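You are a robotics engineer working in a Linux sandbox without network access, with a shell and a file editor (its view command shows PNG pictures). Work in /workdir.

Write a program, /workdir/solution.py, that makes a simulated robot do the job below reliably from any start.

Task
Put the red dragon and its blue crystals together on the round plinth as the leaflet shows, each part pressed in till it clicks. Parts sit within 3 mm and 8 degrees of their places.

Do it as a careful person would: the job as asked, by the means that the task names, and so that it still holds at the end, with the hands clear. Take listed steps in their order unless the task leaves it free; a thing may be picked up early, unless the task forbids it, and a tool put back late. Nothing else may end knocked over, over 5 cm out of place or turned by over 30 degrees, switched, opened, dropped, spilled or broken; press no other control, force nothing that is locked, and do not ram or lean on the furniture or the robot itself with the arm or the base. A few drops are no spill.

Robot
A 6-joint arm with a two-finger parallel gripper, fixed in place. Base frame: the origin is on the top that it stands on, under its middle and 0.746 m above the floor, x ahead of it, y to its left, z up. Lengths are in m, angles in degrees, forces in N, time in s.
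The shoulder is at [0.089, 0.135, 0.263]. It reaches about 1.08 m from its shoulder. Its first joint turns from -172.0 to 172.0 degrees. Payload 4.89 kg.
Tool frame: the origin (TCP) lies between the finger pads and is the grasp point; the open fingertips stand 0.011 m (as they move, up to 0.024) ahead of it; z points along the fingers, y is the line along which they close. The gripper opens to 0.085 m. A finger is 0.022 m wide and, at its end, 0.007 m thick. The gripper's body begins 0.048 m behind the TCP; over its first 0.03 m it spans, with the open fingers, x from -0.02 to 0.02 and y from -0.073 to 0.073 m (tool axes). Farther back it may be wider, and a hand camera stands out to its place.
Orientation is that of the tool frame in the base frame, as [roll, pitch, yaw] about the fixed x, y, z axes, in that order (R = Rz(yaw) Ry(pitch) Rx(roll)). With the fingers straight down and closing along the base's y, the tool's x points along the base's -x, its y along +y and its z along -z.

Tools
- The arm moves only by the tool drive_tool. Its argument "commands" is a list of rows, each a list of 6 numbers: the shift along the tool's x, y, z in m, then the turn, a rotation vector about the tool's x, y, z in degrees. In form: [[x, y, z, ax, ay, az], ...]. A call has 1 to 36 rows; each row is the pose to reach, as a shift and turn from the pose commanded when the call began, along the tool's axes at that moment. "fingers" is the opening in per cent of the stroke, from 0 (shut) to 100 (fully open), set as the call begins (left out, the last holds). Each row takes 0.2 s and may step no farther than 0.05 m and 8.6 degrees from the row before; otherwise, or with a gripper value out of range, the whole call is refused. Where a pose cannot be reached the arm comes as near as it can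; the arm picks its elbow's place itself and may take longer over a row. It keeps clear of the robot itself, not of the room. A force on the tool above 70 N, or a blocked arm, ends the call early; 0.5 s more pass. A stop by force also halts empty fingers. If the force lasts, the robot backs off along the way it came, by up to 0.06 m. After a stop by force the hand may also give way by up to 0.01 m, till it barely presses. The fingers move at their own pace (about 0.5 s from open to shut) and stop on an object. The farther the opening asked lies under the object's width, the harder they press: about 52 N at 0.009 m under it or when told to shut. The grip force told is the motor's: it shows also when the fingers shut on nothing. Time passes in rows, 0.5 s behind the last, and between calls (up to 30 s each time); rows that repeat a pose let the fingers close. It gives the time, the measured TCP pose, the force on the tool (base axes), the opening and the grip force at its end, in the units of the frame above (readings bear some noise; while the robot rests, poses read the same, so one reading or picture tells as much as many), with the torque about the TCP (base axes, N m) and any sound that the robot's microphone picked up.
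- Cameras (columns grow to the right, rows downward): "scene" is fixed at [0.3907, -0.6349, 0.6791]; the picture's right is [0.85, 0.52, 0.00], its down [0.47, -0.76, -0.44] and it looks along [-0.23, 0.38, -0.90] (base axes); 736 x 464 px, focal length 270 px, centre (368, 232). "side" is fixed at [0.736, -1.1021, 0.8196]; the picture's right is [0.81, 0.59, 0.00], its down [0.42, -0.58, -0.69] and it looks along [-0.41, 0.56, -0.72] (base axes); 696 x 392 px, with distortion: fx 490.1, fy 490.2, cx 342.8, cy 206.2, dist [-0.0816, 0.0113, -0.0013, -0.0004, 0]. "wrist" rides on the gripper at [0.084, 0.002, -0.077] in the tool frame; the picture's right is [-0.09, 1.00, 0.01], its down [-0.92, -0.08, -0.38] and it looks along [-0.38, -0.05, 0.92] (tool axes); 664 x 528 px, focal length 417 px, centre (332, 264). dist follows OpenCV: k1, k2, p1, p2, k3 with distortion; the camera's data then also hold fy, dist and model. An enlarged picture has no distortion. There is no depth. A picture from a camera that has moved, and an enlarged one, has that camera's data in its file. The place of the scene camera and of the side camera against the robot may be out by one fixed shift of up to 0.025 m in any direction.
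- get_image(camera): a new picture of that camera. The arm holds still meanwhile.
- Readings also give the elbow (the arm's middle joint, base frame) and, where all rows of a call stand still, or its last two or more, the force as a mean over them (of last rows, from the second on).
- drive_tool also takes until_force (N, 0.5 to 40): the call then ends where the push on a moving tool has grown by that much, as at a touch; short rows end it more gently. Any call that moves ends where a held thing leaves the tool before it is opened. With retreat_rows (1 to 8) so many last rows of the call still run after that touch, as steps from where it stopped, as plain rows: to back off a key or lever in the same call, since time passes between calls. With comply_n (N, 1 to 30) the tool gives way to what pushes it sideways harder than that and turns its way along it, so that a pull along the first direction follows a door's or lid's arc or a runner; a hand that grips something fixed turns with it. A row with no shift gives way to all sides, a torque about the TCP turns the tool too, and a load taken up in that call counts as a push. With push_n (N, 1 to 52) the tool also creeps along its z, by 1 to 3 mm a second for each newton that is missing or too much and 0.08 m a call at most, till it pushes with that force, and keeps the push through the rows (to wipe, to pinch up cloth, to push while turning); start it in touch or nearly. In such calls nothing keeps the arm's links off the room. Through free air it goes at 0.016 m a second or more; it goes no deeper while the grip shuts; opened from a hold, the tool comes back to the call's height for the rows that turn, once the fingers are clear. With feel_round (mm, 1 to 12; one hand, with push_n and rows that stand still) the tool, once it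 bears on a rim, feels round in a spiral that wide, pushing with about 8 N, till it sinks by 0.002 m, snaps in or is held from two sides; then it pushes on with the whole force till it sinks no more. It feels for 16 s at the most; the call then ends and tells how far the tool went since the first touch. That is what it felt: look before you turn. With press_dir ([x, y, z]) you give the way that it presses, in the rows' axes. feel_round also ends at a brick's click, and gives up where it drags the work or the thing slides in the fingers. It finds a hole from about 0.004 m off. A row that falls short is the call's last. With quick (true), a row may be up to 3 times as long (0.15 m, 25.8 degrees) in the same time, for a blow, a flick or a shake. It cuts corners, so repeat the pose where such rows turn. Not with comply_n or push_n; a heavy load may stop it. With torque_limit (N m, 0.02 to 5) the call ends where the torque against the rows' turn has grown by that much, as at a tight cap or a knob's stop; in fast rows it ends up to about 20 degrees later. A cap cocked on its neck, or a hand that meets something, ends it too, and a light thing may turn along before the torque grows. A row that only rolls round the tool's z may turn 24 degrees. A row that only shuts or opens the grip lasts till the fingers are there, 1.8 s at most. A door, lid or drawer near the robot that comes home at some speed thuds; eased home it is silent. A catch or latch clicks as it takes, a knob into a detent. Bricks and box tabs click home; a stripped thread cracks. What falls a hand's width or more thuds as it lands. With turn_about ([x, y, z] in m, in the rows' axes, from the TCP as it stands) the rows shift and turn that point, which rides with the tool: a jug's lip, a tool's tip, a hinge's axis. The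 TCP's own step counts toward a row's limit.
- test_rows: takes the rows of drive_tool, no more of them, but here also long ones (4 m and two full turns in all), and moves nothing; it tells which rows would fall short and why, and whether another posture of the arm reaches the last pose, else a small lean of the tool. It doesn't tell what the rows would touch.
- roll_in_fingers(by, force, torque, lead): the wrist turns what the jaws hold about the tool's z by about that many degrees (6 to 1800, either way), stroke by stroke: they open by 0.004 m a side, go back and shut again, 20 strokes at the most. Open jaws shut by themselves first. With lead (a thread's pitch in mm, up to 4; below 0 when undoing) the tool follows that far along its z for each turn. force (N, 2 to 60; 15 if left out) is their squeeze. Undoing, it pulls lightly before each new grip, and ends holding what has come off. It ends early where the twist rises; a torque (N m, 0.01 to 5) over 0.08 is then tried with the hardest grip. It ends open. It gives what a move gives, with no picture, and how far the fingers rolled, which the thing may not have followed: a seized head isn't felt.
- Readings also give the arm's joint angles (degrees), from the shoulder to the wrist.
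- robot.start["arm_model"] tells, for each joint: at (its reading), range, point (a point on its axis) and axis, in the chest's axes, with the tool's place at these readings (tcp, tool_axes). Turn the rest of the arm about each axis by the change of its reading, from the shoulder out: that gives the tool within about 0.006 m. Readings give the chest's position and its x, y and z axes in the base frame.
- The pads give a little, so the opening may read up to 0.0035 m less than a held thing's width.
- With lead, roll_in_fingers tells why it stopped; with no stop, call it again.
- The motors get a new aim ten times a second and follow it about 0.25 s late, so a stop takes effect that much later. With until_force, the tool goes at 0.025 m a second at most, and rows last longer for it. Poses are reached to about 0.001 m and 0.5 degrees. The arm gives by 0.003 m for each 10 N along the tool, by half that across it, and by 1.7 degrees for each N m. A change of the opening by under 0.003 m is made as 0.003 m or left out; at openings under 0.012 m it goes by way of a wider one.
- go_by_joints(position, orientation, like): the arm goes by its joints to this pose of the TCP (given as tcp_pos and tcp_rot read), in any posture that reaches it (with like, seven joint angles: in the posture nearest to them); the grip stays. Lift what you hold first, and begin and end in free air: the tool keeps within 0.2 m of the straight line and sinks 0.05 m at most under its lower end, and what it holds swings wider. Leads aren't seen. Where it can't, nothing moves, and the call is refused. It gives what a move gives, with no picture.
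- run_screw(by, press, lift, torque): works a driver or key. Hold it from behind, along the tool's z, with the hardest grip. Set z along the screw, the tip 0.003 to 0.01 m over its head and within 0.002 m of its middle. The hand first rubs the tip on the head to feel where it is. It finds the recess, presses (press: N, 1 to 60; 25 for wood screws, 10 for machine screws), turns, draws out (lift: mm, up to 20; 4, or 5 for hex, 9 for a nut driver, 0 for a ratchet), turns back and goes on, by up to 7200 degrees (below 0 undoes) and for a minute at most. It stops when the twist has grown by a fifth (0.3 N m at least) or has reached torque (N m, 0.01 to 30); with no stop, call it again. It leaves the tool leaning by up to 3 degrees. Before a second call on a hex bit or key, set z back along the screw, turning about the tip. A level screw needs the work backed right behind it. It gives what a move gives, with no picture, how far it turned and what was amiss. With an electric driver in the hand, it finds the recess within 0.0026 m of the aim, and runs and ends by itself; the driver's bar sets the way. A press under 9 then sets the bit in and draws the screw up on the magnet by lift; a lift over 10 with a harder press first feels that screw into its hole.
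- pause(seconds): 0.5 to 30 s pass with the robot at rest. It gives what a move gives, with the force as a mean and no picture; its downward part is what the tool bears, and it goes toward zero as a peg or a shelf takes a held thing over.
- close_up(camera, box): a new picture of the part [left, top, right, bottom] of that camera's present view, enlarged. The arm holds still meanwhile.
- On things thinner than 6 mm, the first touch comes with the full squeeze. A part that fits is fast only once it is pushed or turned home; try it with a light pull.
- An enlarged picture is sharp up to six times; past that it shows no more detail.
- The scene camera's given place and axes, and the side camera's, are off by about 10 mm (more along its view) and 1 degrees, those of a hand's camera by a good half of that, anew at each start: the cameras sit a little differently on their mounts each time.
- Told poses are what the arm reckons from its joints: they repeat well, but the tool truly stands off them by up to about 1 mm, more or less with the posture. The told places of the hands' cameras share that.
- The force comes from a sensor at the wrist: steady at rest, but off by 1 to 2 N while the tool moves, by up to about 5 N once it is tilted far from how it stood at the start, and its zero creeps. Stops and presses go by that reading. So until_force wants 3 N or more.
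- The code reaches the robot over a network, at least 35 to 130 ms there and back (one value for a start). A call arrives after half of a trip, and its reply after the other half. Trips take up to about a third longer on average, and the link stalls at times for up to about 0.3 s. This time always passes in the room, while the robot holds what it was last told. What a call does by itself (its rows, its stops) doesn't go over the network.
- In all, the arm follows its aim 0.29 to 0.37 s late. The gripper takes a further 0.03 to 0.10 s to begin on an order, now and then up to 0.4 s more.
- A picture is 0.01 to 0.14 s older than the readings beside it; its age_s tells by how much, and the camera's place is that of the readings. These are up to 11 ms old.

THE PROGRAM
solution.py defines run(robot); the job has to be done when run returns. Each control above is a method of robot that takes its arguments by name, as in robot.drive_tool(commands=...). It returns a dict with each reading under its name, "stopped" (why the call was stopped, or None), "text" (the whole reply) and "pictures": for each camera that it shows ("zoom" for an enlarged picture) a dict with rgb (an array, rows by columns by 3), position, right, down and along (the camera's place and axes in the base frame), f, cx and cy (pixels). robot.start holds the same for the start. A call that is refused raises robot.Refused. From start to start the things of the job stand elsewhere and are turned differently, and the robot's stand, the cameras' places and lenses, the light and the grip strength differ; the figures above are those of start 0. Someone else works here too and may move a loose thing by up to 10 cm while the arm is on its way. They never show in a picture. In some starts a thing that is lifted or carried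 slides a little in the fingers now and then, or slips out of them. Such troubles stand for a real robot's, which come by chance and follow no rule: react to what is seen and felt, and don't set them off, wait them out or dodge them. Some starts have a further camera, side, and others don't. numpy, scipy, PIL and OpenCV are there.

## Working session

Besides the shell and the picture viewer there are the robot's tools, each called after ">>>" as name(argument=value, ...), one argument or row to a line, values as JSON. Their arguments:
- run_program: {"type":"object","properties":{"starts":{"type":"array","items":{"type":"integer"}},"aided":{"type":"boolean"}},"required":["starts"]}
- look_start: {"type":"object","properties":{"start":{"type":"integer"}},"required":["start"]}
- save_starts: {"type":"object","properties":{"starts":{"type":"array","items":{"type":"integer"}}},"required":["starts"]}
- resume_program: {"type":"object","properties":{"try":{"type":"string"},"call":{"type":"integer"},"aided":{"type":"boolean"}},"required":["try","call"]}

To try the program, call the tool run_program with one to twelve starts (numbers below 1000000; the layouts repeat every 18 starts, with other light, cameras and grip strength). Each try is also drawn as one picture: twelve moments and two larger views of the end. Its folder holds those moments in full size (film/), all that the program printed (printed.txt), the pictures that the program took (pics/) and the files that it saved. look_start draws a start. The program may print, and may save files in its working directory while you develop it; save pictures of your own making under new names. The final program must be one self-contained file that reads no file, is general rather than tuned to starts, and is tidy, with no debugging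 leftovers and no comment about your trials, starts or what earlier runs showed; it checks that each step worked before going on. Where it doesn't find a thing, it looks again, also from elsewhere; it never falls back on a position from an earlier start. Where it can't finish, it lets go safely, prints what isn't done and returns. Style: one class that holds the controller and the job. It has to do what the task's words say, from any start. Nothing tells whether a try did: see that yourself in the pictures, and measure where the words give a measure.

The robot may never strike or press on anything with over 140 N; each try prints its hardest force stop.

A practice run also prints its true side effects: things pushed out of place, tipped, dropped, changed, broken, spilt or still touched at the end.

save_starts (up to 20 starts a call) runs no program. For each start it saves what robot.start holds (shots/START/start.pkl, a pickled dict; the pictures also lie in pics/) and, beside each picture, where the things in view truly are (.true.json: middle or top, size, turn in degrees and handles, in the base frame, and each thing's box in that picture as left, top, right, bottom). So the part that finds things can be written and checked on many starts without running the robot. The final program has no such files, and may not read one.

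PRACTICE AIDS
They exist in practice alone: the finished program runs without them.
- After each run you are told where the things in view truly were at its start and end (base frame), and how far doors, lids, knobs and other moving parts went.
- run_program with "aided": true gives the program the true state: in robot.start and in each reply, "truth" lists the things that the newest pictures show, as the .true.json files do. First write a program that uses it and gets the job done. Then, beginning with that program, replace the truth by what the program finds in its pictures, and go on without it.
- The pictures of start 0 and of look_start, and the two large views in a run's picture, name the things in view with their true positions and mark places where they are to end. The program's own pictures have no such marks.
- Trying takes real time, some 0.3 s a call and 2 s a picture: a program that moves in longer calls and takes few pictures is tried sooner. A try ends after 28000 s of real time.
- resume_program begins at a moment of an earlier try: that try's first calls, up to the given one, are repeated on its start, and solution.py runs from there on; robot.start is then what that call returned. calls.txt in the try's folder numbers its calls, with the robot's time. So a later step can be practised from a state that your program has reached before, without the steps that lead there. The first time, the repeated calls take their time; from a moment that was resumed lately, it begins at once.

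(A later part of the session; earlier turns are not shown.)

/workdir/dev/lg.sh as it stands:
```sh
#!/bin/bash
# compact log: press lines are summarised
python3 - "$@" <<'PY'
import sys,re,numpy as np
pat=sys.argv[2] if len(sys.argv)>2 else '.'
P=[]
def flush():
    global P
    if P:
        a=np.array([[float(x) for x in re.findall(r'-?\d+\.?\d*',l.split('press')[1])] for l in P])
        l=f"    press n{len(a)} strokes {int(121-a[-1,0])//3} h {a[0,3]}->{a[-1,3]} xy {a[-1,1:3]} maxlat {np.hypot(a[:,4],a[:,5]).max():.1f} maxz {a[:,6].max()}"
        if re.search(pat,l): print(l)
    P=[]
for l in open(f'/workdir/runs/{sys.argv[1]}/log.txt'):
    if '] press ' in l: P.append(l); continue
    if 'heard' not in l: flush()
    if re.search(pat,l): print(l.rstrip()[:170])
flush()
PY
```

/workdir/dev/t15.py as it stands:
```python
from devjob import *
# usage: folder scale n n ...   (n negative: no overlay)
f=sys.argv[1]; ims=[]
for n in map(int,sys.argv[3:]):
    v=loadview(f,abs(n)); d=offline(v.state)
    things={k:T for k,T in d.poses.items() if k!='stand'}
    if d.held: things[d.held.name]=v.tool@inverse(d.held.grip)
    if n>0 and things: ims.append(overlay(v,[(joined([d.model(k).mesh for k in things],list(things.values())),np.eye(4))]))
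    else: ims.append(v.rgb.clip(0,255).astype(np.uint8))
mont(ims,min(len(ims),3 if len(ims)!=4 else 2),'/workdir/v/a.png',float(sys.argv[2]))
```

>>> run_program(
  starts=[75,80,90,91,92,94,95,97,100,101,103,104],
  aided=true,
)

```text
start 75: the program ran to its end; ended at 1907 s after 1438 calls; force stops 0; side effects: none; picture: runs/043_start75/film.png
truly, at the start (base frame, m): dragon plinth middle [0.553, 0.218, 0.006], turned 179.0 degrees; crystal cluster middle [0.299, 0.109, 0.002], turned 96.0 degrees; dragon body middle [0.975, 0.329, 0.017], turned -89.0 degrees; dragon tail middle [0.864, 0.075, 0.005], turned 41.0 degrees; dragon wing middle [0.801, 0.149, 0.057], turned 176.0 degrees; dragon wing middle [0.326, 0.179, 0.057], turned 176.0 degrees; dragon neck middle [0.522, 0.393, 0.002], turned 72.0 degrees; dragon head middle [0.329, 0.268, 0.002], turned -116.0 degrees; leaflet middle [0.612, -0.118, 0.13], turned 173.0 degrees
truly, at the end (base frame, m): dragon plinth middle [0.551, 0.218, 0.006], turned 179.0 degrees; crystal cluster middle [0.517, 0.265, 0.035], turned -91.0 degrees; dragon body middle [0.551, 0.21, 0.046], turned 179.0 degrees; dragon tail middle [0.535, 0.151, 0.097], turned 178.0 degrees; dragon wing middle [0.611, 0.208, 0.119], turned 177.0 degrees; dragon wing middle [0.491, 0.21, 0.119], turned -179.0 degrees; dragon neck middle [0.551, 0.242, 0.097], turned 179.0 degrees; dragon head middle [0.551, 0.259, 0.136], turned 180.0 degrees
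The dragon and its crystals are in their places. | setbacks 4 MB 370 cpu 147

start 80: the program ran to its end; ended at 1156 s after 831 calls; force stops 0; side effects: none; picture: runs/043_start80/film.png
truly, at the start (base frame, m): dragon plinth middle [0.05, -0.568, 0.006], turned 0.0 degrees; crystal cluster middle [0.087, -0.407, 0.002], turned -106.0 degrees; dragon body middle [0.312, -0.941, 0.018], turned 151.0 degrees; dragon tail middle [0.291, -0.608, 0.014], turned 30.0 degrees; dragon wing middle [0.086, -0.786, 0.063], turned 92.0 degrees; dragon wing middle [0.068, -0.298, 0.063], turned 92.0 degrees; dragon neck middle [0.28, -0.269, 0.002], turned -105.0 degrees; dragon head middle [0.014, -0.404, 0.002], turned 56.0 degrees; leaflet middle [-0.19, -0.567, 0.129], turned 97.0 degrees
truly, at the end (base frame, m): dragon plinth middle [0.05, -0.568, 0.006], turned 0.0 degrees; crystal cluster middle [0.088, -0.62, 0.038], turned -90.0 degrees; dragon body middle [0.05, -0.558, 0.051], turned 0.0 degrees; dragon tail middle [0.066, -0.493, 0.108], turned -1.0 degrees; dragon wing middle [-0.017, -0.557, 0.133], turned -2.0 degrees; dragon wing middle [0.117, -0.557, 0.133], turned 2.0 degrees; dragon neck middle [0.05, -0.594, 0.108], turned 0.0 degrees; dragon head middle [0.05, -0.613, 0.151], turned 0.0 degrees; leaflet middle [-0.199, -0.57, 0.129], turned 96.0 degrees
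The dragon and its crystals are in their places. | setbacks 0 MB 399 cpu 98

start 90: the program ran to its end; ended at 862 s after 645 calls; force stops 1, the hardest at 70 N; side effects: none; picture: runs/043_start90/film.png
truly, at the start (base frame, m): dragon plinth middle [0.151, -0.537, 0.008], turned 158.0 degrees; crystal cluster middle [0.379, -0.507, 0.005], turned 117.0 degrees; dragon body middle [0.363, -0.82, 0.02], turned 142.0 degrees; dragon tail middle [0.433, -0.669, 0.016], turned 95.0 degrees; dragon wing middle [0.173, -0.807, 0.064], turned 90.0 degrees; dragon wing middle [0.173, -0.322, 0.064], turned 90.0 degrees; dragon neck middle [0.315, -0.277, 0.004], turned -128.0 degrees; dragon head middle [0.461, -0.502, 0.004], turned 18.0 degrees; leaflet middle [-0.074, -0.509, 0.122], turned 89.0 degrees
truly, at the end (base frame, m): dragon plinth middle [0.152, -0.536, 0.008], turned 158.0 degrees; crystal cluster middle [0.136, -0.474, 0.04], turned 68.0 degrees; dragon body middle [0.148, -0.544, 0.052], turned 158.0 degrees; dragon tail middle [0.108, -0.597, 0.108], turned 155.0 degrees; dragon wing middle [0.208, -0.571, 0.132], turned 155.0 degrees; dragon wing middle [0.087, -0.52, 0.132], turned 159.0 degrees; dragon neck middle [0.161, -0.512, 0.108], turned 158.0 degrees; dragon head middle [0.169, -0.495, 0.151], turned 157.0 degrees; leaflet middle [-0.074, -0.509, 0.122], turned 89.0 degrees
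The dragon and its crystals are in their places. | setbacks 0 MB 368 cpu 91

start 91: the program ran to its end; ended at 1262 s after 942 calls; force stops 0; side effects: none; picture: runs/043_start91/film.png
truly, at the start (base frame, m): dragon plinth middle [0.529, -0.373, 0.013], turned 104.0 degrees; crystal cluster middle [0.411, -0.247, 0.01], turned -155.0 degrees; dragon body middle [0.728, -0.514, 0.024], turned 51.0 degrees; dragon tail middle [0.633, -0.599, 0.012], turned 13.0 degrees; dragon wing middle [0.509, -0.579, 0.063], turned 129.0 degrees; dragon wing middle [0.212, -0.208, 0.063], turned 129.0 degrees; dragon neck middle [0.257, -0.37, 0.009], turned 52.0 degrees; dragon head middle [0.319, -0.413, 0.009], turned 69.0 degrees
truly, at the end (base frame, m): dragon plinth middle [0.528, -0.372, 0.013], turned 104.0 degrees; crystal cluster middle [0.565, -0.328, 0.041], turned 14.0 degrees; dragon body middle [0.52, -0.374, 0.053], turned 104.0 degrees; dragon tail middle [0.46, -0.373, 0.103], turned 101.0 degrees; dragon wing middle [0.532, -0.432, 0.125], turned 101.0 degrees; dragon wing middle [0.505, -0.316, 0.125], turned 105.0 degrees; dragon neck middle [0.551, -0.366, 0.103], turned 104.0 degrees; dragon head middle [0.567, -0.362, 0.142], turned 104.0 degrees
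The dragon and its crystals are in their places. | setbacks 0 MB 372 cpu 114

start 92: the program ran to its end; ended at 955 s after 659 calls; force stops 0; side effects: none; picture: runs/043_start92/film.png
truly, at the start (base frame, m): dragon plinth middle [0.483, -0.227, 0.012], turned 123.0 degrees; crystal cluster middle [0.224, -0.217, 0.008], turned 63.0 degrees; dragon body middle [0.825, -0.343, 0.023], turned 138.0 degrees; dragon tail middle [0.683, -0.334, 0.019], turned -10.0 degrees; dragon wing middle [0.702, -0.458, 0.064], turned 140.0 degrees; dragon wing middle [0.336, -0.15, 0.064], turned 140.0 degrees; dragon neck middle [0.613, -0.041, 0.008], turned -131.0 degrees; dragon head middle [0.695, -0.135, 0.008], turned -140.0 degrees
truly, at the end (base frame, m): dragon plinth middle [0.483, -0.227, 0.012], turned 123.0 degrees; crystal cluster middle [0.504, -0.171, 0.041], turned 33.0 degrees; dragon body middle [0.476, -0.231, 0.053], turned 123.0 degrees; dragon tail middle [0.417, -0.251, 0.104], turned 121.0 degrees; dragon wing middle [0.508, -0.283, 0.127], turned 120.0 degrees; dragon wing middle [0.442, -0.18, 0.127], turned 125.0 degrees; dragon neck middle [0.503, -0.213, 0.104], turned 123.0 degrees; dragon head middle [0.518, -0.204, 0.145], turned 123.0 degrees
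The dragon and its crystals are in their places. | setbacks 0 MB 372 cpu 107

start 94: the program ran to its end; ended at 1092 s after 765 calls; force stops 0; side effects: none; picture: runs/043_start94/film.png
truly, at the start (base frame, m): dragon plinth middle [0.051, -0.566, 0.01], turned -15.0 degrees; crystal cluster middle [0.002, -0.25, 0.007], turned 114.0 degrees; dragon body middle [0.28, -0.731, 0.021], turned -9.0 degrees; dragon tail middle [0.277, -0.516, 0.017], turned -99.0 degrees; dragon wing middle [0.045, -0.827, 0.062], turned 88.0 degrees; dragon wing middle [0.061, -0.349, 0.062], turned 88.0 degrees; dragon neck middle [0.185, -0.319, 0.006], turned 11.0 degrees; dragon head middle [0.228, -0.196, 0.006], turned 161.0 degrees
truly, at the end (base frame, m): dragon plinth middle [0.051, -0.567, 0.01], turned -15.0 degrees; crystal cluster middle [0.072, -0.621, 0.039], turned -105.0 degrees; dragon body middle [0.053, -0.559, 0.051], turned -15.0 degrees; dragon tail middle [0.083, -0.505, 0.102], turned -17.0 degrees; dragon wing middle [-0.006, -0.542, 0.125], turned -17.0 degrees; dragon wing middle [0.112, -0.573, 0.125], turned -12.0 degrees; dragon neck middle [0.045, -0.59, 0.102], turned -14.0 degrees; dragon head middle [0.04, -0.606, 0.142], turned -15.0 degrees; leaflet middle [-0.209, -0.563, 0.135], turned 90.0 degrees
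The dragon and its crystals are in their places. | setbacks 1 MB 401 cpu 82

start 95: the program ran to its end; ended at 908 s after 682 calls; force stops 0; side effects: none; picture: runs/043_start95/film.png
truly, at the start (base frame, m): dragon plinth middle [0.196, -0.56, 0.009], turned 63.0 degrees; crystal cluster middle [0.283, -0.328, 0.006], turned -108.0 degrees; dragon body middle [0.257, -0.838, 0.02], turned 70.0 degrees; dragon tail middle [0.382, -0.713, 0.016], turned 8.0 degrees; dragon wing middle [0.166, -0.794, 0.06], turned 89.0 degrees; dragon wing middle [0.177, -0.319, 0.06], turned 89.0 degrees; dragon neck middle [0.43, -0.496, 0.006], turned -114.0 degrees; dragon head middle [0.436, -0.308, 0.005], turned 42.0 degrees
truly, at the end (base frame, m): dragon plinth middle [0.196, -0.56, 0.009], turned 63.0 degrees; crystal cluster middle [0.253, -0.55, 0.038], turned -27.0 degrees; dragon body middle [0.188, -0.556, 0.049], turned 63.0 degrees; dragon tail middle [0.143, -0.516, 0.099], turned 61.0 degrees; dragon wing middle [0.161, -0.609, 0.122], turned 62.0 degrees; dragon wing middle [0.214, -0.502, 0.122], turned 65.0 degrees; dragon neck middle [0.217, -0.57, 0.099], turned 63.0 degrees; dragon head middle [0.232, -0.577, 0.138], turned 64.0 degrees
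The dragon and its crystals are in their places. | setbacks 0 MB 373 cpu 76

start 97: the program ran to its end; ended at 896 s after 686 calls; force stops 0; side effects: none; picture: runs/043_start97/film.png
truly, at the start (base frame, m): dragon plinth middle [0.437, -0.423, 0.005], turned -61.0 degrees; crystal cluster middle [0.516, -0.704, 0.001], turned 57.0 degrees; dragon body middle [0.349, -0.136, 0.015], turned -176.0 degrees; dragon tail middle [0.157, -0.35, 0.001], turned -26.0 degrees; dragon wing middle [0.283, -0.207, 0.055], turned -50.0 degrees; dragon wing middle [0.587, -0.573, 0.055], turned -50.0 degrees; dragon neck middle [0.646, -0.549, 0.001], turned 68.0 degrees; dragon head middle [0.553, -0.802, 0.001], turned -132.0 degrees; leaflet middle [0.652, -0.286, 0.116], turned -60.0 degrees
truly, at the end (base frame, m): dragon plinth middle [0.436, -0.421, 0.005], turned -61.0 degrees; crystal cluster middle [0.412, -0.473, 0.033], turned -152.0 degrees; dragon body middle [0.443, -0.417, 0.045], turned -61.0 degrees; dragon tail middle [0.502, -0.403, 0.095], turned -64.0 degrees; dragon wing middle [0.416, -0.364, 0.117], turned -63.0 degrees; dragon wing middle [0.471, -0.47, 0.117], turned -62.0 degrees; dragon neck middle [0.416, -0.432, 0.095], turned -61.0 degrees; dragon head middle [0.401, -0.441, 0.134], turned -61.0 degrees; leaflet middle [0.656, -0.284, 0.116], turned -59.0 degrees
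The dragon and its crystals are in their places. | setbacks 0 MB 410 cpu 96

start 100: the program ran to its end; ended at 1023 s after 711 calls; force stops 0; side effects: none; picture: runs/043_start100/film.png
truly, at the start (base frame, m): dragon plinth middle [0.292, -0.556, 0.007], turned 13.0 degrees; crystal cluster middle [0.12, -0.464, 0.004], turned -43.0 degrees; dragon body middle [0.231, -0.843, 0.019], turned -16.0 degrees; dragon tail middle [0.061, -0.751, 0.015], turned -96.0 degrees; dragon wing middle [0.121, -0.819, 0.061], turned 87.0 degrees; dragon wing middle [0.148, -0.338, 0.061], turned 87.0 degrees; dragon neck middle [0.122, -0.654, 0.003], turned 164.0 degrees; dragon head middle [0.405, -0.756, 0.003], turned 16.0 degrees; leaflet middle [-0.15, -0.561, 0.134], turned 89.0 degrees
truly, at the end (base frame, m): dragon plinth middle [0.29, -0.557, 0.007], turned 13.0 degrees; crystal cluster middle [0.337, -0.597, 0.038], turned -77.0 degrees; dragon body middle [0.288, -0.548, 0.05], turned 13.0 degrees; dragon tail middle [0.291, -0.484, 0.103], turned 10.0 degrees; dragon wing middle [0.226, -0.562, 0.127], turned 11.0 degrees; dragon wing middle [0.35, -0.534, 0.127], turned 14.0 degrees; dragon neck middle [0.296, -0.581, 0.103], turned 13.0 degrees; dragon head middle [0.3, -0.599, 0.144], turned 13.0 degrees; leaflet middle [-0.15, -0.561, 0.134], turned 89.0 degrees
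The dragon and its crystals are in their places. | setbacks 0 MB 364 cpu 113

start 101: the program ran to its end; ended at 1221 s after 861 calls; force stops 0; side effects: none; picture: runs/043_start101/film.png
truly, at the start (base frame, m): dragon plinth middle [0.043, 0.568, 0.004], turned 51.0 degrees; crystal cluster middle [-0.036, 0.286, 0.001], turned -141.0 degrees; dragon body middle [0.087, 0.898, 0.015], turned 176.0 degrees; dragon tail middle [0.047, 0.8, 0.003], turned -26.0 degrees; dragon wing middle [0.194, 0.832, 0.056], turned -91.0 degrees; dragon wing middle [0.189, 0.354, 0.056], turned -91.0 degrees; dragon neck middle [0.132, 0.348, 0.001], turned 48.0 degrees; dragon head middle [0.265, 0.439, 0.001], turned 153.0 degrees; leaflet middle [0.447, 0.559, 0.133], turned -95.0 degrees
truly, at the end (base frame, m): dragon plinth middle [0.042, 0.566, 0.004], turned 52.0 degrees; crystal cluster middle [0.101, 0.564, 0.034], turned -38.0 degrees; dragon body middle [0.036, 0.572, 0.045], turned 52.0 degrees; dragon tail middle [-0.002, 0.621, 0.096], turned 50.0 degrees; dragon wing middle [-0.002, 0.523, 0.119], turned 51.0 degrees; dragon wing middle [0.073, 0.62, 0.119], turned 54.0 degrees; dragon neck middle [0.061, 0.551, 0.096], turned 52.0 degrees; dragon head middle [0.074, 0.541, 0.136], turned 52.0 degrees; leaflet middle [0.447, 0.559, 0.133], turned -95.0 degrees
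The dragon and its crystals are in their places. | setbacks 1 MB 370 cpu 129

start 103: the program ran to its end; ended at 1487 s after 974 calls; force stops 0; side effects: none; picture: runs/043_start103/film.png
truly, at the start (base frame, m): dragon plinth middle [0.237, -0.605, 0.012], turned 166.0 degrees; crystal cluster middle [0.045, -0.373, 0.008], turned 120.0 degrees; dragon body middle [0.034, -0.814, 0.024], turned -161.0 degrees; dragon tail middle [0.162, -0.91, 0.019], turned 53.0 degrees; dragon wing middle [0.115, -0.844, 0.068], turned 91.0 degrees; dragon wing middle [0.107, -0.356, 0.068], turned 91.0 degrees; dragon neck middle [0.052, -0.633, 0.008], turned -123.0 degrees; dragon head middle [0.266, -0.446, 0.007], turned -151.0 degrees
truly, at the end (base frame, m): dragon plinth middle [0.237, -0.605, 0.012], turned 166.0 degrees; crystal cluster middle [0.212, -0.545, 0.044], turned -104.0 degrees; dragon body middle [0.235, -0.614, 0.056], turned 166.0 degrees; dragon tail middle [0.202, -0.673, 0.113], turned 163.0 degrees; dragon wing middle [0.299, -0.633, 0.138], turned 162.0 degrees; dragon wing middle [0.169, -0.598, 0.138], turned 167.0 degrees; dragon neck middle [0.244, -0.579, 0.113], turned 166.0 degrees; dragon head middle [0.248, -0.561, 0.157], turned 166.0 degrees
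The dragon and its crystals are in their places. | setbacks 6 MB 390 cpu 170

start 104: the program ran to its end; ended at 1139 s after 819 calls; force stops 0; side effects: none; picture: runs/043_start104/film.png
truly, at the start (base frame, m): dragon plinth middle [0.207, -0.551, 0.01], turned 103.0 degrees; crystal cluster middle [0.216, -0.229, 0.006], turned 83.0 degrees; dragon body middle [0.243, -0.883, 0.021], turned -17.0 degrees; dragon tail middle [0.407, -0.798, 0.017], turned -143.0 degrees; dragon wing middle [0.153, -0.808, 0.062], turned 94.0 degrees; dragon wing middle [0.116, -0.329, 0.062], turned 94.0 degrees; dragon neck middle [0.076, -0.541, 0.006], turned -95.0 degrees; dragon head middle [0.356, -0.609, 0.006], turned 123.0 degrees
truly, at the end (base frame, m): dragon plinth middle [0.207, -0.551, 0.01], turned 103.0 degrees; crystal cluster middle [0.246, -0.506, 0.039], turned 13.0 degrees; dragon body middle [0.199, -0.553, 0.051], turned 103.0 degrees; dragon tail middle [0.136, -0.551, 0.103], turned 101.0 degrees; dragon wing middle [0.212, -0.614, 0.126], turned 102.0 degrees; dragon wing middle [0.184, -0.493, 0.126], turned 104.0 degrees; dragon neck middle [0.231, -0.546, 0.103], turned 103.0 degrees; dragon head middle [0.248, -0.542, 0.143], turned 103.0 degrees; leaflet middle [-0.105, -0.509, 0.126], turned 99.0 degrees
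The dragon and its crystals are in their places. | setbacks 1 MB 365 cpu 126
```

```bash
cd /workdir; for s in 75 80 90 91 92 94 95 97 100 101 103 104; do echo "== $s snaps $(grep -c 'heard: .*snap' runs/043_start$s/log.txt) pops $(grep -c 'heard: .*pop' runs/043_start$s/log.txt)"; dev/lg.sh 043_start$s "SETBACK|stopped|no click|no route|plinth again|thud|strokes (2[0-9]|3|40)[0-9 ]"; done
```

```text
== 75 snaps 7 pops 0
[308s p52] stopped [0.6597, 0.0737, 0.1156] [-132.0, 10.2, 108.9] [-1.8, -1.9, -1.3] [0.11, 0.03, -0.09] stopped in row 14: the held thing left the tool; the commanded po
[313s p52] SETBACK the body slipped out of the fingers
[348s p59] stopped [0.5903, 0.0862, 0.0833] [179.9, -0.3, -164.6] [0.0, -0.3, -0.6] [0.04, -0.01, 0.01] stopped in row 6: the held thing left the tool; the commanded pose
[350s p59] SETBACK the body slipped out of the fingers
    press n37 strokes 23 h 8.6->2.5 xy [1.7 0.9] maxlat 5.1 maxz 9.4
    press n43 strokes 30 h 16.2->14.7 xy [-3.7  3.9] maxlat 6.8 maxz 8.7
    press n53 strokes 40 h 14.5->14.5 xy [3.6 0.3] maxlat 7.3 maxz 7.6
    press n52 strokes 40 h 14.5->14.5 xy [ 1.2 -2.9] maxlat 7.6 maxz 7.4
[895s p99] SETBACK there is no place for the tail in this grip
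    press n54 strokes 39 h 9.6->4.2 xy [3.9 1.4] maxlat 7.8 maxz 11.8
    press n36 strokes 24 h 11.5->6.8 xy [ 3.9 -1.3] maxlat 7.7 maxz 12.0
    press n58 strokes 40 h 11.1->3.1 xy [1.6 1. ] maxlat 5.8 maxz 10.9
[1393s p131] SETBACK the tail didn't go into its hole
    press n17 strokes 3 h 8.4->0.5 xy [0.1 1.7] maxlat 2.7 maxz 7.8
== 80 snaps 7 pops 0
== 90 snaps 7 pops 0
[254s p38] stopped [0.1392, -0.4763, 0.0463] [180.0, 0.0, -22.3] [0.2, 0.0, 1.0] [0.04, -0.03, 0.01] stopped in row 1: the force on the tool passed its limit at 70 N (the
== 91 snaps 7 pops 0
    press n52 strokes 40 h 7.6->6.9 xy [-2.6  0.3] maxlat 7.2 maxz 9.7
    press n53 strokes 40 h 7.8->7.5 xy [ 2.7 -1.4] maxlat 3.0 maxz 7.2
    press n49 strokes 40 h 8.3->8.3 xy [0.8 0.7] maxlat 5.8 maxz 8.5
    press n53 strokes 40 h 8.0->8.5 xy [-1.4  1.4] maxlat 6.9 maxz 9.0
== 92 snaps 7 pops 0
== 94 snaps 7 pops 0
[363s p54] stopped [0.3058, -0.6705, 0.2172] [-179.5, 38.7, -6.6] [-0.6, -1.5, -1.5] [0.16, 0.06, -0.19] stopped in row 5: the held thing left the tool; the commanded pos
[363s p54] heard: thud [-0.6, -1.5, -1.5]
[365s p54] SETBACK the body slipped out of the fingers
== 95 snaps 7 pops 0
== 97 snaps 7 pops 0
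    press n46 strokes 32 h 9.0->-0.2 xy [0.4 0.5] maxlat 6.4 maxz 23.0
== 100 snaps 7 pops 0
[0s p0] stopped [-0.0406, -0.6454, 0.2329] [180.0, 0.0, 180.0] [0.4, 0.1, -0.5] [-0.01, 0.07, 0.0] out of reach, approached as far as the arm can: row 1 (row 1: the arm w
    press n22 strokes 3 h 8.9->-0.4 xy [ 0.2 -1.5] maxlat 4.4 maxz 28.7
== 101 snaps 7 pops 0
[206s p37] SETBACK the crystal isn't where it was
== 103 snaps 7 pops 0
[178s p31] SETBACK the crystal isn't where it was
[293s p48] stopped [0.2136, -0.5941, 0.1361] [-179.9, 0.0, 145.4] [0.1, -0.4, 0.6] [0.05, 0.02, 0.01] stopped in row 11: the held thing left the tool; the commanded pose 
[296s p48] SETBACK the crystal slipped out of the fingers
[416s p74] SETBACK the crystal wasn't found
[546s p94] stopped [0.0328, -0.7895, 0.0793] [179.5, 1.0, 75.3] [-0.8, 0.2, 0.8] [-0.02, -0.12, 0.0] stopped in row 7: the held thing left the tool; the commanded pose is
[550s p94] SETBACK the body slipped out of the fingers
[803s p122] stopped [0.2046, -0.9061, 0.3183] [179.0, 16.7, 107.9] [-0.3, 0.6, 0.1] [-0.09, -0.03, -0.01] stopped in row 7: the held thing left the tool; the commanded po
[803s p122] heard: thud [-0.3, 0.6, 0.1]
[806s p122] SETBACK the tail slipped out of the fingers
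[1141s p162] no route [-108. 52. 58. 82. 84. -124.] [-120. 50. 129. 216. 53. 129.]
[1141s p162] no route [-108. 52. 58. 82. 84. -124.] [-113. 40. 126. 195. 68. -50.]
[1174s p164] stopped [0.0785, -0.936, 0.0459] [174.8, 19.3, 123.5] [0.1, 0.1, 0.7] [0.0, 0.02, 0.01] stopped in row 1: the held thing left the tool; the commanded pose is
[1176s p164] SETBACK the neck slipped out of the fingers
    press n39 strokes 23 h 10.4->-0.2 xy [-0.  -0.8] maxlat 6.8 maxz 24.7
== 104 snaps 7 pops 0
[318s p51] stopped [0.2345, -0.739, 0.1624] [-134.7, 14.9, 123.1] [-0.8, 1.7, -1.1] [-0.25, 0.01, 0.17] stopped in row 11: the held thing left the tool; the commanded pos
[322s p51] SETBACK the body slipped out of the fingers
```

View /workdir/runs/043_start103/film.png

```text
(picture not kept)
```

```bash
cd /workdir && dev/lg.sh 043_start90 | sed -n '/checkpoint crystal/,/checkpoint body/p'; grep -E "p38\]" runs/043_start90/log.txt | cut -c1-330 | head -40; dev/lg.sh 043_start91 | grep -B8 -A3 "strokes 40"
```

```text
[146s p26] === checkpoint crystal call 84
[150s p27] plinth check 0.89 doubted []
[156s p29] locate crystal 0.91 [0. 0.373] up [-1. -0. 0.01]
[156s p29] plan crystal 11.41 ['table', 'plinth'] () False
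[166s p29] grasp 3 z [ 0.5 0. -0.87] tilt 59.0
[166s p30] pregrasp 0.93 [-0.2 0. 0.3]
[170s p30] gripped 20.8 20.96 [ 1.6 -0.7 1. ]
[173s p31] in hand 0.89 [ 0.2 0.5 -0.2] [-0.2 0.4 0.7] gap 20.8
[182s p31] carried to table 7.29 up [0. 0. 1.] tilt 30.0
[184s p32] in hand 0.91 [-0.2 -0.3 -0.9] [-0.1 3. 0.2] gap 20.8
    press n5 strokes 0 h 0.0->0.1 xy [0.2 0.7] maxlat 0.8 maxz 3.2
[197s p32] TRUE crystal cluster [ 0.379 -0.507 0.005] -> [ 0.086 -0.692 0.019] 44.0 0
[197s p33] plinth check 0.95 doubted []
[206s p35] locate crystal 0.97 [0.001 0.902] up [-0. -0. 1.]
[206s p35] plan crystal 3.43 ['plinth'] () False
[219s p35] grasp 1 z [ 0. 0. -1.] tilt 0.0
[219s p36] pregrasp 0.96 [0. 0.2 0.1]
[224s p36] gripped 21.1 20.96 [0.1 0.5 0. ]
[226s p37] in hand 0.91 [ 0.2 -0.1 0.2] [0.1 0. 0. ] gap 21.1
[235s p37] carried to plinth 0.87 up [0. 0. 1.] tilt 0.0
[236s p38] in hand 0.9 [-0. 0.3 -0. ] [ 0.2 0.2 -0. ] gap 21.1
[236s p38] aim 0.98 [ 0.2 -0.4 -0. ] 0.08
    press n18 strokes 0 h 5.5->-2.1 xy [ 0.1 -0.6] maxlat 5.4 maxz 45.1
[254s p38] stopped [0.1392, -0.4763, 0.0463] [180.0, 0.0, -22.3] [0.2, 0.0, 1.0] [0.04, -0.03, 0.01] stopped in row 1: the force on the tool passed its limit at 70 N (the
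    press n12 strokes 0 h -2.0->-2.1 xy [ 0.2 -0.7] maxlat 7.4 maxz 44.7
[269s p39] in hand 0.86 [-0. 0.1 1.1] [ 1.7 0. -0.1] gap 20.8
[269s p39] in hole [-0.5 -0.8 -0.9] [ 1.8 -0.2 0.1]
[269s p39] heard: snap [0.1, 0.4, -0.1]
[275s p39] TRUE crystal cluster [ 0.086 -0.692 0.019] -> [ 0.135 -0.475 0.04 ] 68.0 0
[282s p41] locate crystal 0.93 [0. 1.802] up [-0. 0. 1.]
[282s p41] plinth after 0.9 [ 0.1 -0.1 -0.1]
[282s p41] SEATED crystal 1 [ 0.6 -0.4 -0.4] [-0. 0. 90.1]
[282s p41] === checkpoint body call 193
[236s p38] in hand 0.9 [-0. 0.3 -0. ] [ 0.2 0.2 -0. ] gap 21.1
[236s p38] aim 0.98 [ 0.2 -0.4 -0. ] 0.08
[240s p38] press 121 [0.1 0.1 5.5] [ 0.6 -1.2 0.7]
[241s p38] press 121 [0.1 0. 4.3] [ 0.7 -0.4 -0.1]
[242s p38] press 121 [ 0.1 -0.7 3.3] [-0.2 -0.3 0.2]
[243s p38] press 121 [ 0.5 -0.6 1.7] [0.5 0.2 0.4]
[243s p38] press 121 [ 0.4 -0.6 0.5] [0.1 0.2 0.2]
[244s p38] press 121 [ 0.5 -0.6 -1.5] [-0.2 -0.2 0.4]
[245s p38] press 121 [ 0.5 -0.6 -1.6] [-0.3 -0.2 3. ]
[246s p38] press 121 [ 0.6 -0.5 -1.7] [-1. -0.6 5.9]
[247s p38] press 121 [ 0.6 -0.5 -1.8] [-2.6 -0.4 11.4]
[248s p38] press 121 [ 0.6 -0.5 -1.8] [-1.2 0.2 13.5]
[248s p38] press 121 [ 0.5 -0.3 -2.2] [-2. 0.4 18.5]
[249s p38] press 121 [ 0.5 -0.4 -2.1] [-4.6 -1.1 23.8]
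[250s p38] press 121 [ 0.4 -0.4 -2.2] [-1. -2.8 25.4]
[251s p38] press 121 [ 0.3 -0.4 -2.2] [-3.6 -1.7 31.2]
[252s p38] press 121 [ 0.1 -0.6 -2.2] [ 0.1 -2. 30.1]
[253s p38] press 121 [ 0.2 -0.7 -2.2] [-5.1 1.5 42.3]
[254s p38] press 121 [ 0.2 -0.6 -2.1] [ 0.7 -5.4 40.5]
[254s p38] press 121 [ 0.1 -0.6 -2.1] [-0.2 2.7 45.1]
[254s p38] stopped [0.1392, -0.4763, 0.0463] [180.0, 0.0, -22.3] [0.2, 0.0, 1.0] [0.04, -0.03, 0.01] stopped in row 1: the force on the tool passed its limit at 70 N (the readings are from after the stop); the commanded pose is now the measured one
[255s p38] press 121 [-0.1 -0.8 -2. ] [ 0.8 -0.3 1.3]
[256s p38] press 121 [-0. -0.7 -2. ] [-0.5 0.1 5.5]
[257s p38] press 121 [ 0.1 -0.7 -2. ] [-2.2 -0.2 7.9]
[258s p38] press 121 [ 0.3 -0.6 -2. ] [-2.5 -2. 15.3]
[258s p38] press 121 [ 0.3 -0.7 -2. ] [ 0.9 0.5 13.9]
[259s p38] press 121 [ 0.4 -0.6 -2. ] [-1.3 0.2 19.9]
[260s p38] press 121 [ 0.4 -0.7 -2.1] [-5.4 0.7 22.5]
[261s p38] press 121 [ 0.5 -0.7 -2.1] [ 1.5 -4.8 28. ]
[262s p38] press 121 [ 0.5 -0.7 -2.2] [-7.2 1.6 34.5]
[263s p38] press 121 [ 0.5 -0.6 -2.2] [-4.7 -3.5 41. ]
[263s p38] press 121 [ 0.4 -0.7 -2.1] [-3.3 4.4 35.1]
[264s p38] press 121 [ 0.2 -0.7 -2.1] [ 1.1 -4.2 44.7]
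[490s p71] plan right wing 0.17 ['plinth'] () False
[499s p71] grasp 0 z [-0. 0. -1.] tilt 2.0
[499s p72] pregrasp 0.89 [ 0.4 0.1 -0.1]
[503s p72] gripped 12.4 11.75 [ 1.6 1.1 -0.2]
[505s p73] in hand 0.69 [-0.9 -0.1 -1.6] [-4. -1.4 23.6] gap 12.4
[511s p73] carried to plinth 0.07 up [0. 0. 1.] tilt 4.0
[513s p74] in hand 0.56 [ 0.3 -0.1 0.1] [-0.4 -0.3 -0.8] gap 12.1
[513s p74] aim 0.81 [ 0.3 -0.1 -0.1] 0.03
    press n52 strokes 40 h 7.6->6.9 xy [-2.6  0.3] maxlat 7.2 maxz 9.7
[585s p75] in hand 0.61 [ 1.6 -0.5 -0.3] [-0.4 -1.9 -1.3] gap 12.1
[593s p75] carried to right rack 4.24 up [0. 0. 1.] tilt 5.0
[595s p76] in hand 0.54 [ 0.2 0.4 -0.3] [1.4 0. 0.9] gap 12.1
[595s p76] aim 0.92 [ 0.4 0.2 -0.1] -0.07
    press n53 strokes 40 h 7.8->7.5 xy [ 2.7 -1.4] maxlat 3.0 maxz 7.2
[667s p77] in hand 0.49 [ 1. -0.7 0.5] [-2.2 -1.7 1.6] gap 12.1
[673s p77] carried to right rack 4.24 up [0. 0. 1.] tilt 7.0
[674s p78] in hand 0.57 [-0.7 0.4 -0. ] [1.2 1.1 0.8] gap 12.1
[674s p78] aim 0.93 [ 0.4 -0.7 -0.7] -0.0
    press n49 strokes 40 h 8.3->8.3 xy [0.8 0.7] maxlat 5.8 maxz 8.5
[741s p79] in hand 0.59 [0.5 0.1 0.1] [-0.1 -0.7 0.3] gap 12.1
[747s p79] carried to right rack 4.24 up [0. 0. 1.] tilt 6.0
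[748s p80] in hand 0.65 [-0.1 -0.1 0.2] [ 0.1 -0. 0.6] gap 12.1
[748s p80] aim 0.99 [-0.6 0. -0.5] -0.02
    press n53 strokes 40 h 8.0->8.5 xy [-1.4  1.4] maxlat 6.9 maxz 9.0
[819s p81] in hand 0.8 [ 3.1 -1.8 4.4] [ 3.7 -0.3 -30.3] gap 12.1
[827s p81] carried to plinth 5.07 up [0. 0. 1.] tilt 5.0
[828s p82] in hand 0.6 [-0.1 0.4 -0. ] [0. 0.1 0.1] gap 12.1
```

```bash
cd /workdir && dev/lg.sh 043_start75 | sed -n '/checkpoint tail/,/checkpoint right/p'
```

```text
[436s p70] === checkpoint tail call 308
[460s p73] locate tail 0.89 [0. 0.542] up [ 0.78 -0.17 -0.59]
[460s p73] plan tail 40.14 ['table', 'plinth', 'plinth'] () False
[472s p73] grasp 34 z [-0.83 0.41 0.39] tilt 18.0
[472s p74] pregrasp 0.91 [-0.2 -0.2 -0. ]
[476s p74] gripped 12.9 10.42 [-0.2 -0.3 0.3]
[478s p75] in hand 0.89 [ 1.1 -1.8 2.8] [-4. 3.2 3.1] gap 12.9
[487s p75] carried to table 20.08 up [ 0.96 -0.26 0.1 ] tilt 30.0
[488s p76] in hand 0.87 [-0.7 -2.3 2.7] [-4.2 -0.2 0.3] gap 12.9
[490s p77] in hand 0.87 [-0.2 -0.2 -0.1] [0. 0.1 0.3] gap 12.9
[493s p77] carried to table 20.04 up [ 0.96 -0.26 0.1 ] tilt 31.0
[494s p78] in hand 0.87 [ 0.3 -0.1 0.2] [0.1 0.2 0.4] gap 12.9
    press n4 strokes 0 h -0.1->0.1 xy [-0.7 -0.2] maxlat 2.6 maxz 0.6
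[508s p78] TRUE dragon tail [0.864 0.075 0.005] -> [0.665 0.348 0.013] -131.0 84
[508s p79] plinth check 0.74 doubted []
[515s p81] locate tail 0.86 [0.001 0.513] up [ 0.96 -0.26 0.09]
[515s p81] plan tail 13.27 ['plinth', 'plinth'] () False
[527s p81] grasp 26 z [-0.55 -0.11 -0.83] tilt 54.0
[527s p82] pregrasp 0.87 [-0.2 -0.5 -0.5]
[531s p82] gripped 8.9 9.14 [ 0.8 -0.6 -0.1]
[533s p83] in hand 0.83 [ 0.8 -0.1 0.2] [-0.1 -0.7 0.7] gap 8.9
[541s p83] carried to plinth 5.2 up [0. 0. 1.] tilt 34.0
[542s p84] in hand 0.73 [-0.3 -0.2 0.4] [-0.4 0. -0.4] gap 8.9
[542s p84] aim 0.71 [ 0.5 0.1 -0.3] -0.03
    press n21 strokes 6 h 9.1->2.4 xy [3.3 1.4] maxlat 3.7 maxz 9.7
[570s p85] in hand 0.7 [-2.7 -0.7 3.3] [-2.7 1.6 -1.7] gap 8.9
[570s p85] in hole [0.2 0.7 6. ] [-2.8 1.8 -1.4]
[573s p86] in hand 0.71 [-3.7 1.9 -0.2] [-0.3 -1.6 -4.4] gap 8.5
[581s p86] carried to left rack 5.52 up [0. 0. 1.] tilt 34.0
[583s p87] in hand 0.8 [-0.6 0. 0.4] [-0.2 -0.2 -0.7] gap 8.5
[583s p87] aim 0.93 [-0. 0.5 0.1] -0.01
    press n37 strokes 23 h 8.6->2.5 xy [1.7 0.9] maxlat 5.1 maxz 9.4
[632s p88] in hand 0.83 [-0.6 -0.5 1. ] [-1. 0.4 -0.7] gap 8.5
[632s p88] in hole [1.1 0.4 3.4] [-1.3 0.6 -1. ]
[639s p88] TRUE dragon tail [0.665 0.348 0.013] -> [0.407 0.243 0.045] -94.0 1
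[639s p89] plinth check 0.76 doubted []
[645s p91] locate tail 0.88 [0.003 0.974] up [ 0. -0.02 1. ]
[645s p91] plan tail 4.4 ['plinth'] () False
[654s p91] grasp 0 z [ 0. 0. -1.] tilt 1.0
[654s p92] pregrasp 0.84 [-0.2 -0.3 -0.3]
[658s p92] gripped 18.9 18.73 [-0.1 0.6 0.2]
[660s p93] in hand 0.56 [ 0.5 -3.4 0.3] [ 3.7 -1.8 -6.7] gap 18.1
[669s p93] carried to plinth 0.43 up [0. 0. 1.] tilt 4.0
[670s p94] in hand 0.52 [0.8 0.2 0.2] [ 0.1 -2.8 -1.3] gap 18.1
[670s p94] aim 0.83 [ 0. -0.1 -0.1] -0.15
    press n43 strokes 30 h 16.2->14.7 xy [-3.7  3.9] maxlat 6.8 maxz 8.7
[728s p95] in hand 0.6 [ 0.2 -2.1 1.3] [-17.4 -3.6 0.5] gap 18.1
[732s p95] carried to plinth 5.87 up [ 0. -0. 1.] tilt 16.0
[733s p96] in hand 0.63 [ 0.3 0.1 -0. ] [-0.2 -0.9 -0.3] gap 18.1
[733s p96] aim 0.85 [ 0.9 0.1 -0. ] 0.06
    press n53 strokes 40 h 14.5->14.5 xy [3.6 0.3] maxlat 7.3 maxz 7.6
[806s p97] in hand 0.63 [ 0. 0.1 -0. ] [ 0.2 -0.1 -0.8] gap 18.1
[809s p97] carried to plinth 11.6 up [ 0. -0. 1.] tilt 16.0
[810s p98] in hand 0.64 [ 0.1 -0. -0.1] [ 0.2 -0.6 -0.3] gap 18.1
[810s p98] aim 0.87 [ 0.9 0.1 -0.1] 0.02
    press n52 strokes 40 h 14.5->14.5 xy [ 1.2 -2.9] maxlat 7.6 maxz 7.4
[882s p99] in hand 0.6 [-0.1 0.1 -0. ] [ 1.6 0.4 -0.8] gap 18.1
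[895s p99] SETBACK there is no place for the tail in this grip
[899s p99] TRUE dragon tail [0.407 0.243 0.045] -> [0.451 0.285 0.005] 41.0 129
[899s p100] plinth check 0.9 doubted []
[906s p102] locate tail 0.27 [ 0.044 107.265] up [ 0.58 -0.77 -0.26]
[923s p106] try tail 0.85 [0.44 0.277 0.004] 89 0.04 0.03
[931s p108] locate tail 0.89 [0. 0.256] up [ 0.76 -0.08 -0.64]
[931s p108] plan tail 34.62 ['table', 'plinth', 'plinth'] () False
[940s p108] grasp 39 z [-0.97 0. -0.26] tilt 55.0
[940s p109] pregrasp 0.88 [-0.1 -0.2 0.2]
[944s p109] gripped 6.7 6.85 [-2.1 -1.5 -1.4]
[946s p110] in hand 0.89 [-0.3 -0.1 -0.3] [ 0.3 -0.6 0.1] gap 6.7
[954s p110] carried to table 18.93 up [ 0.96 -0.26 0.1 ] tilt 17.0
[956s p111] in hand 0.85 [ 0.1 -0.2 0.1] [0.1 0.5 0.2] gap 6.7
    press n3 strokes 0 h -0.4->-0.3 xy [-0.7  0.4] maxlat 4.0 maxz -0.7
[970s p111] TRUE dragon tail [0.451 0.285 0.005] -> [0.664 0.077 0.013] -86.0 84
[970s p112] plinth check 0.83 doubted []
[976s p114] locate tail 0.88 [0. 0.48] up [ 0.96 -0.26 0.09]
[976s p114] plan tail 14.0 ['plinth', 'plinth'] () False
[985s p114] grasp 27 z [-0.63 -0.17 -0.76] tilt 51.0
[985s p115] pregrasp 0.85 [-0.2 -0.2 -0. ]
[989s p115] gripped 8.9 9.14 [-0.8 -1.2 -2.1]
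[991s p116] in hand 0.76 [ 0.1 0.4 -1.2] [3. 4.5 2.6] gap 8.9
[999s p116] carried to plinth 5.57 up [0. 0. 1.] tilt 37.0
[1000s p117] in hand 0.84 [ 0.2 -0.2 0.1] [0. 0.1 0.3] gap 8.9
[1000s p117] aim 0.61 [ 1.5 0.3 -0.2] 0.0
    press n54 strokes 39 h 9.6->4.2 xy [3.9 1.4] maxlat 7.8 maxz 11.8
[1072s p118] in hand 0.67 [-2.7 -1.4 5. ] [-4.1 1.2 -2. ] gap 8.9
[1072s p118] in hole [2. 1.6 8.6] [-4.3 1.3 -1.7]
[1075s p119] in hand 0.81 [-0.4 0.3 -0.5] [ 0.4 -0.7 -0.7] gap 8.9
[1085s p119] carried to left rack 6.3 up [0. 0. 1.] tilt 36.0
[1086s p120] in hand 0.88 [ 1.6 0.8 -2.8] [ 0.9 -3. 0. ] gap 8.5
[1086s p120] aim 0.77 [ 0.3 0.5 -0.2] -0.06
    press n36 strokes 24 h 11.5->6.8 xy [ 3.9 -1.3] maxlat 7.7 maxz 12.0
[1135s p121] in hand 0.78 [-2.8 -0.6 3.3] [-2.7 1. -2.2] gap 8.5
[1145s p121] carried to right rack 6.36 up [0. 0. 1.] tilt 37.0
[1146s p122] in hand 0.76 [ 0.8 -0.1 -0.3] [-0.1 1.5 2.3] gap 8.1
[1146s p122] aim 0.87 [ 0.9 1.2 -0.4] -0.05
    press n53 strokes 19 h 15.4->-4.2 xy [2.9 0.7] maxlat 6.7 maxz 10.0
[1210s p123] in hand 0.72 [-2.9 -9.2 9.3] [-6.7 5.2 2.5] gap 8.1
[1219s p123] carried to left rack 6.23 up [0. 0. 1.] tilt 30.0
[1220s p124] in hand 0.74 [-2.9 1.6 -1. ] [-0. -2.6 -4.1] gap 8.1
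[1220s p124] aim 0.82 [-0.2 0.4 0.1] -0.01
[1222s p125] in hand 0.78 [-0.3 -0.1 -0.2] [-0.1 -0.3 -0.3] gap 8.1
[1234s p125] carried to right rack 6.37 up [0. 0. 1.] tilt 33.0
[1235s p126] in hand 0.84 [-0. 0.2 -0.9] [ 0.6 -0.1 0. ] gap 8.1
[1235s p126] aim 0.81 [ 0.3 0.2 -0.2] -0.07
    press n58 strokes 40 h 11.1->3.1 xy [1.6 1. ] maxlat 5.8 maxz 10.9
[1314s p127] in hand 0.8 [-1.2 -3.9 9.2] [-7.1 2.1 -0.6] gap 8.5
[1314s p127] in hole [-0.8 -2.3 13.1] [-7.4 2.1 -0.2]
[1316s p128] in hand 0.87 [ 0.5 0.5 -1.4] [ 0.8 -0.9 0. ] gap 8.1
[1326s p128] carried to left rack 6.36 up [0. 0. 1.] tilt 32.0
[1327s p129] in hand 0.77 [-0.8 0.3 -0. ] [ 0.3 0.2 -0.4] gap 8.1
[1327s p129] aim 0.94 [0. 0.7 0. ] -0.03
    press n13 strokes 0 h 13.6->9.5 xy [3.4 3.1] maxlat 3.6 maxz 6.8
[1346s p130] in hand 0.82 [-0.2 -0.7 1.2] [-1. 0.2 -0.1] gap 8.1
[1351s p130] carried to left rack 6.92 up [-0. 0. 1.] tilt 32.0
[1352s p131] in hand 0.82 [-2.2 1.2 -0.9] [ 0.5 0.3 -1.9] gap 8.1
[1352s p131] aim 0.84 [0.2 0.4 0.1] 0.05
    press n19 strokes 8 h 12.7->7.1 xy [3.5 2.7] maxlat 5.0 maxz 9.0
[1393s p131] SETBACK the tail didn't go into its hole
[1396s p131] TRUE dragon tail [0.664 0.077 0.013] -> [0.653 0.082 0.013] -82.0 84
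[1396s p132] plinth check 0.8 doubted []
[1402s p134] locate tail 0.89 [0.013 4.391] up [ 0.96 -0.26 0.09]
[1402s p134] plan tail 17.29 ['plinth', 'plinth'] () False
[1417s p134] grasp 27 z [-0.63 -0.17 -0.76] tilt 51.0
[1417s p135] pregrasp 0.85 [-0.2 -0.3 -0.2]
[1421s p135] gripped 8.9 9.14 [-1.2 -1.4 -1.6]
[1423s p136] in hand 0.78 [-1.2 0.8 -1. ] [ 2.3 3.1 -0.1] gap 8.9
[1431s p136] carried to plinth 5.67 up [0. 0. 1.] tilt 39.0
[1432s p137] in hand 0.84 [ 0.8 -0.4 0.2] [-0.1 -0.1 0.8] gap 8.9
[1432s p137] aim 0.62 [ 1.6 0.3 -0. ] 0.02
    press n17 strokes 3 h 8.4->0.5 xy [0.1 1.7] maxlat 2.7 maxz 7.8
[1455s p138] in hand 0.84 [-0.6 -0.6 1.5] [-1.1 0.5 -0.5] gap 8.9
[1455s p138] in hole [-0.4 1.1 2. ] [-1. 0.7 -0. ]
[1463s p138] TRUE dragon tail [0.653 0.082 0.013] -> [0.535 0.151 0.098] 177.0 0
[1463s p139] plinth check 0.85 doubted []
[1469s p141] locate tail 0.86 [0.002 1.881] up [0.01 0. 1. ]
[1469s p141] plinth after 0.79 [ 1.5 0.2 -0. ]
[1469s p141] SEATED tail 2 [ 0.1 -0.3 1. ] [ 0.1 -0.4 1. ]
[1469s p141] plan tail 1.37 ['plinth'] () False
[1477s p141] grasp 0 z [ 0. -0.26 -0.97] tilt 15.0
[1477s p142] pregrasp 0.93 [ 0.2 -0.4 -0.1]
[1481s p142] gripped 18.9 18.73 [0.8 0.1 0.2]
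[1486s p142] heard: snap [-0.9, 2.5, 21.9]
    press n8 strokes 0 h 0.9->-1.4 xy [-0.2 -0.1] maxlat 2.9 maxz 21.7
[1501s p144] locate tail 0.86 [0.001 0.676] up [0. 0. 1.]
[1501s p144] plinth after 0.81 [ 0.1 -0.2 -0. ]
[1501s p144] SEATED tail 3 [ 0.1 -0.3 -0.3] [ 0.2 -0.2 1.7]
[1501s p144] === checkpoint right wing call 1132
```

```bash
cd /workdir/dev && python3 t15.py 043_start91 0.75 -73 73 74 82 && cp ../v/a.png ../v/b.png && python3 t15.py 043_start75 0.7 92 -93 93 94 -96 96
```

```text
(no output)
```

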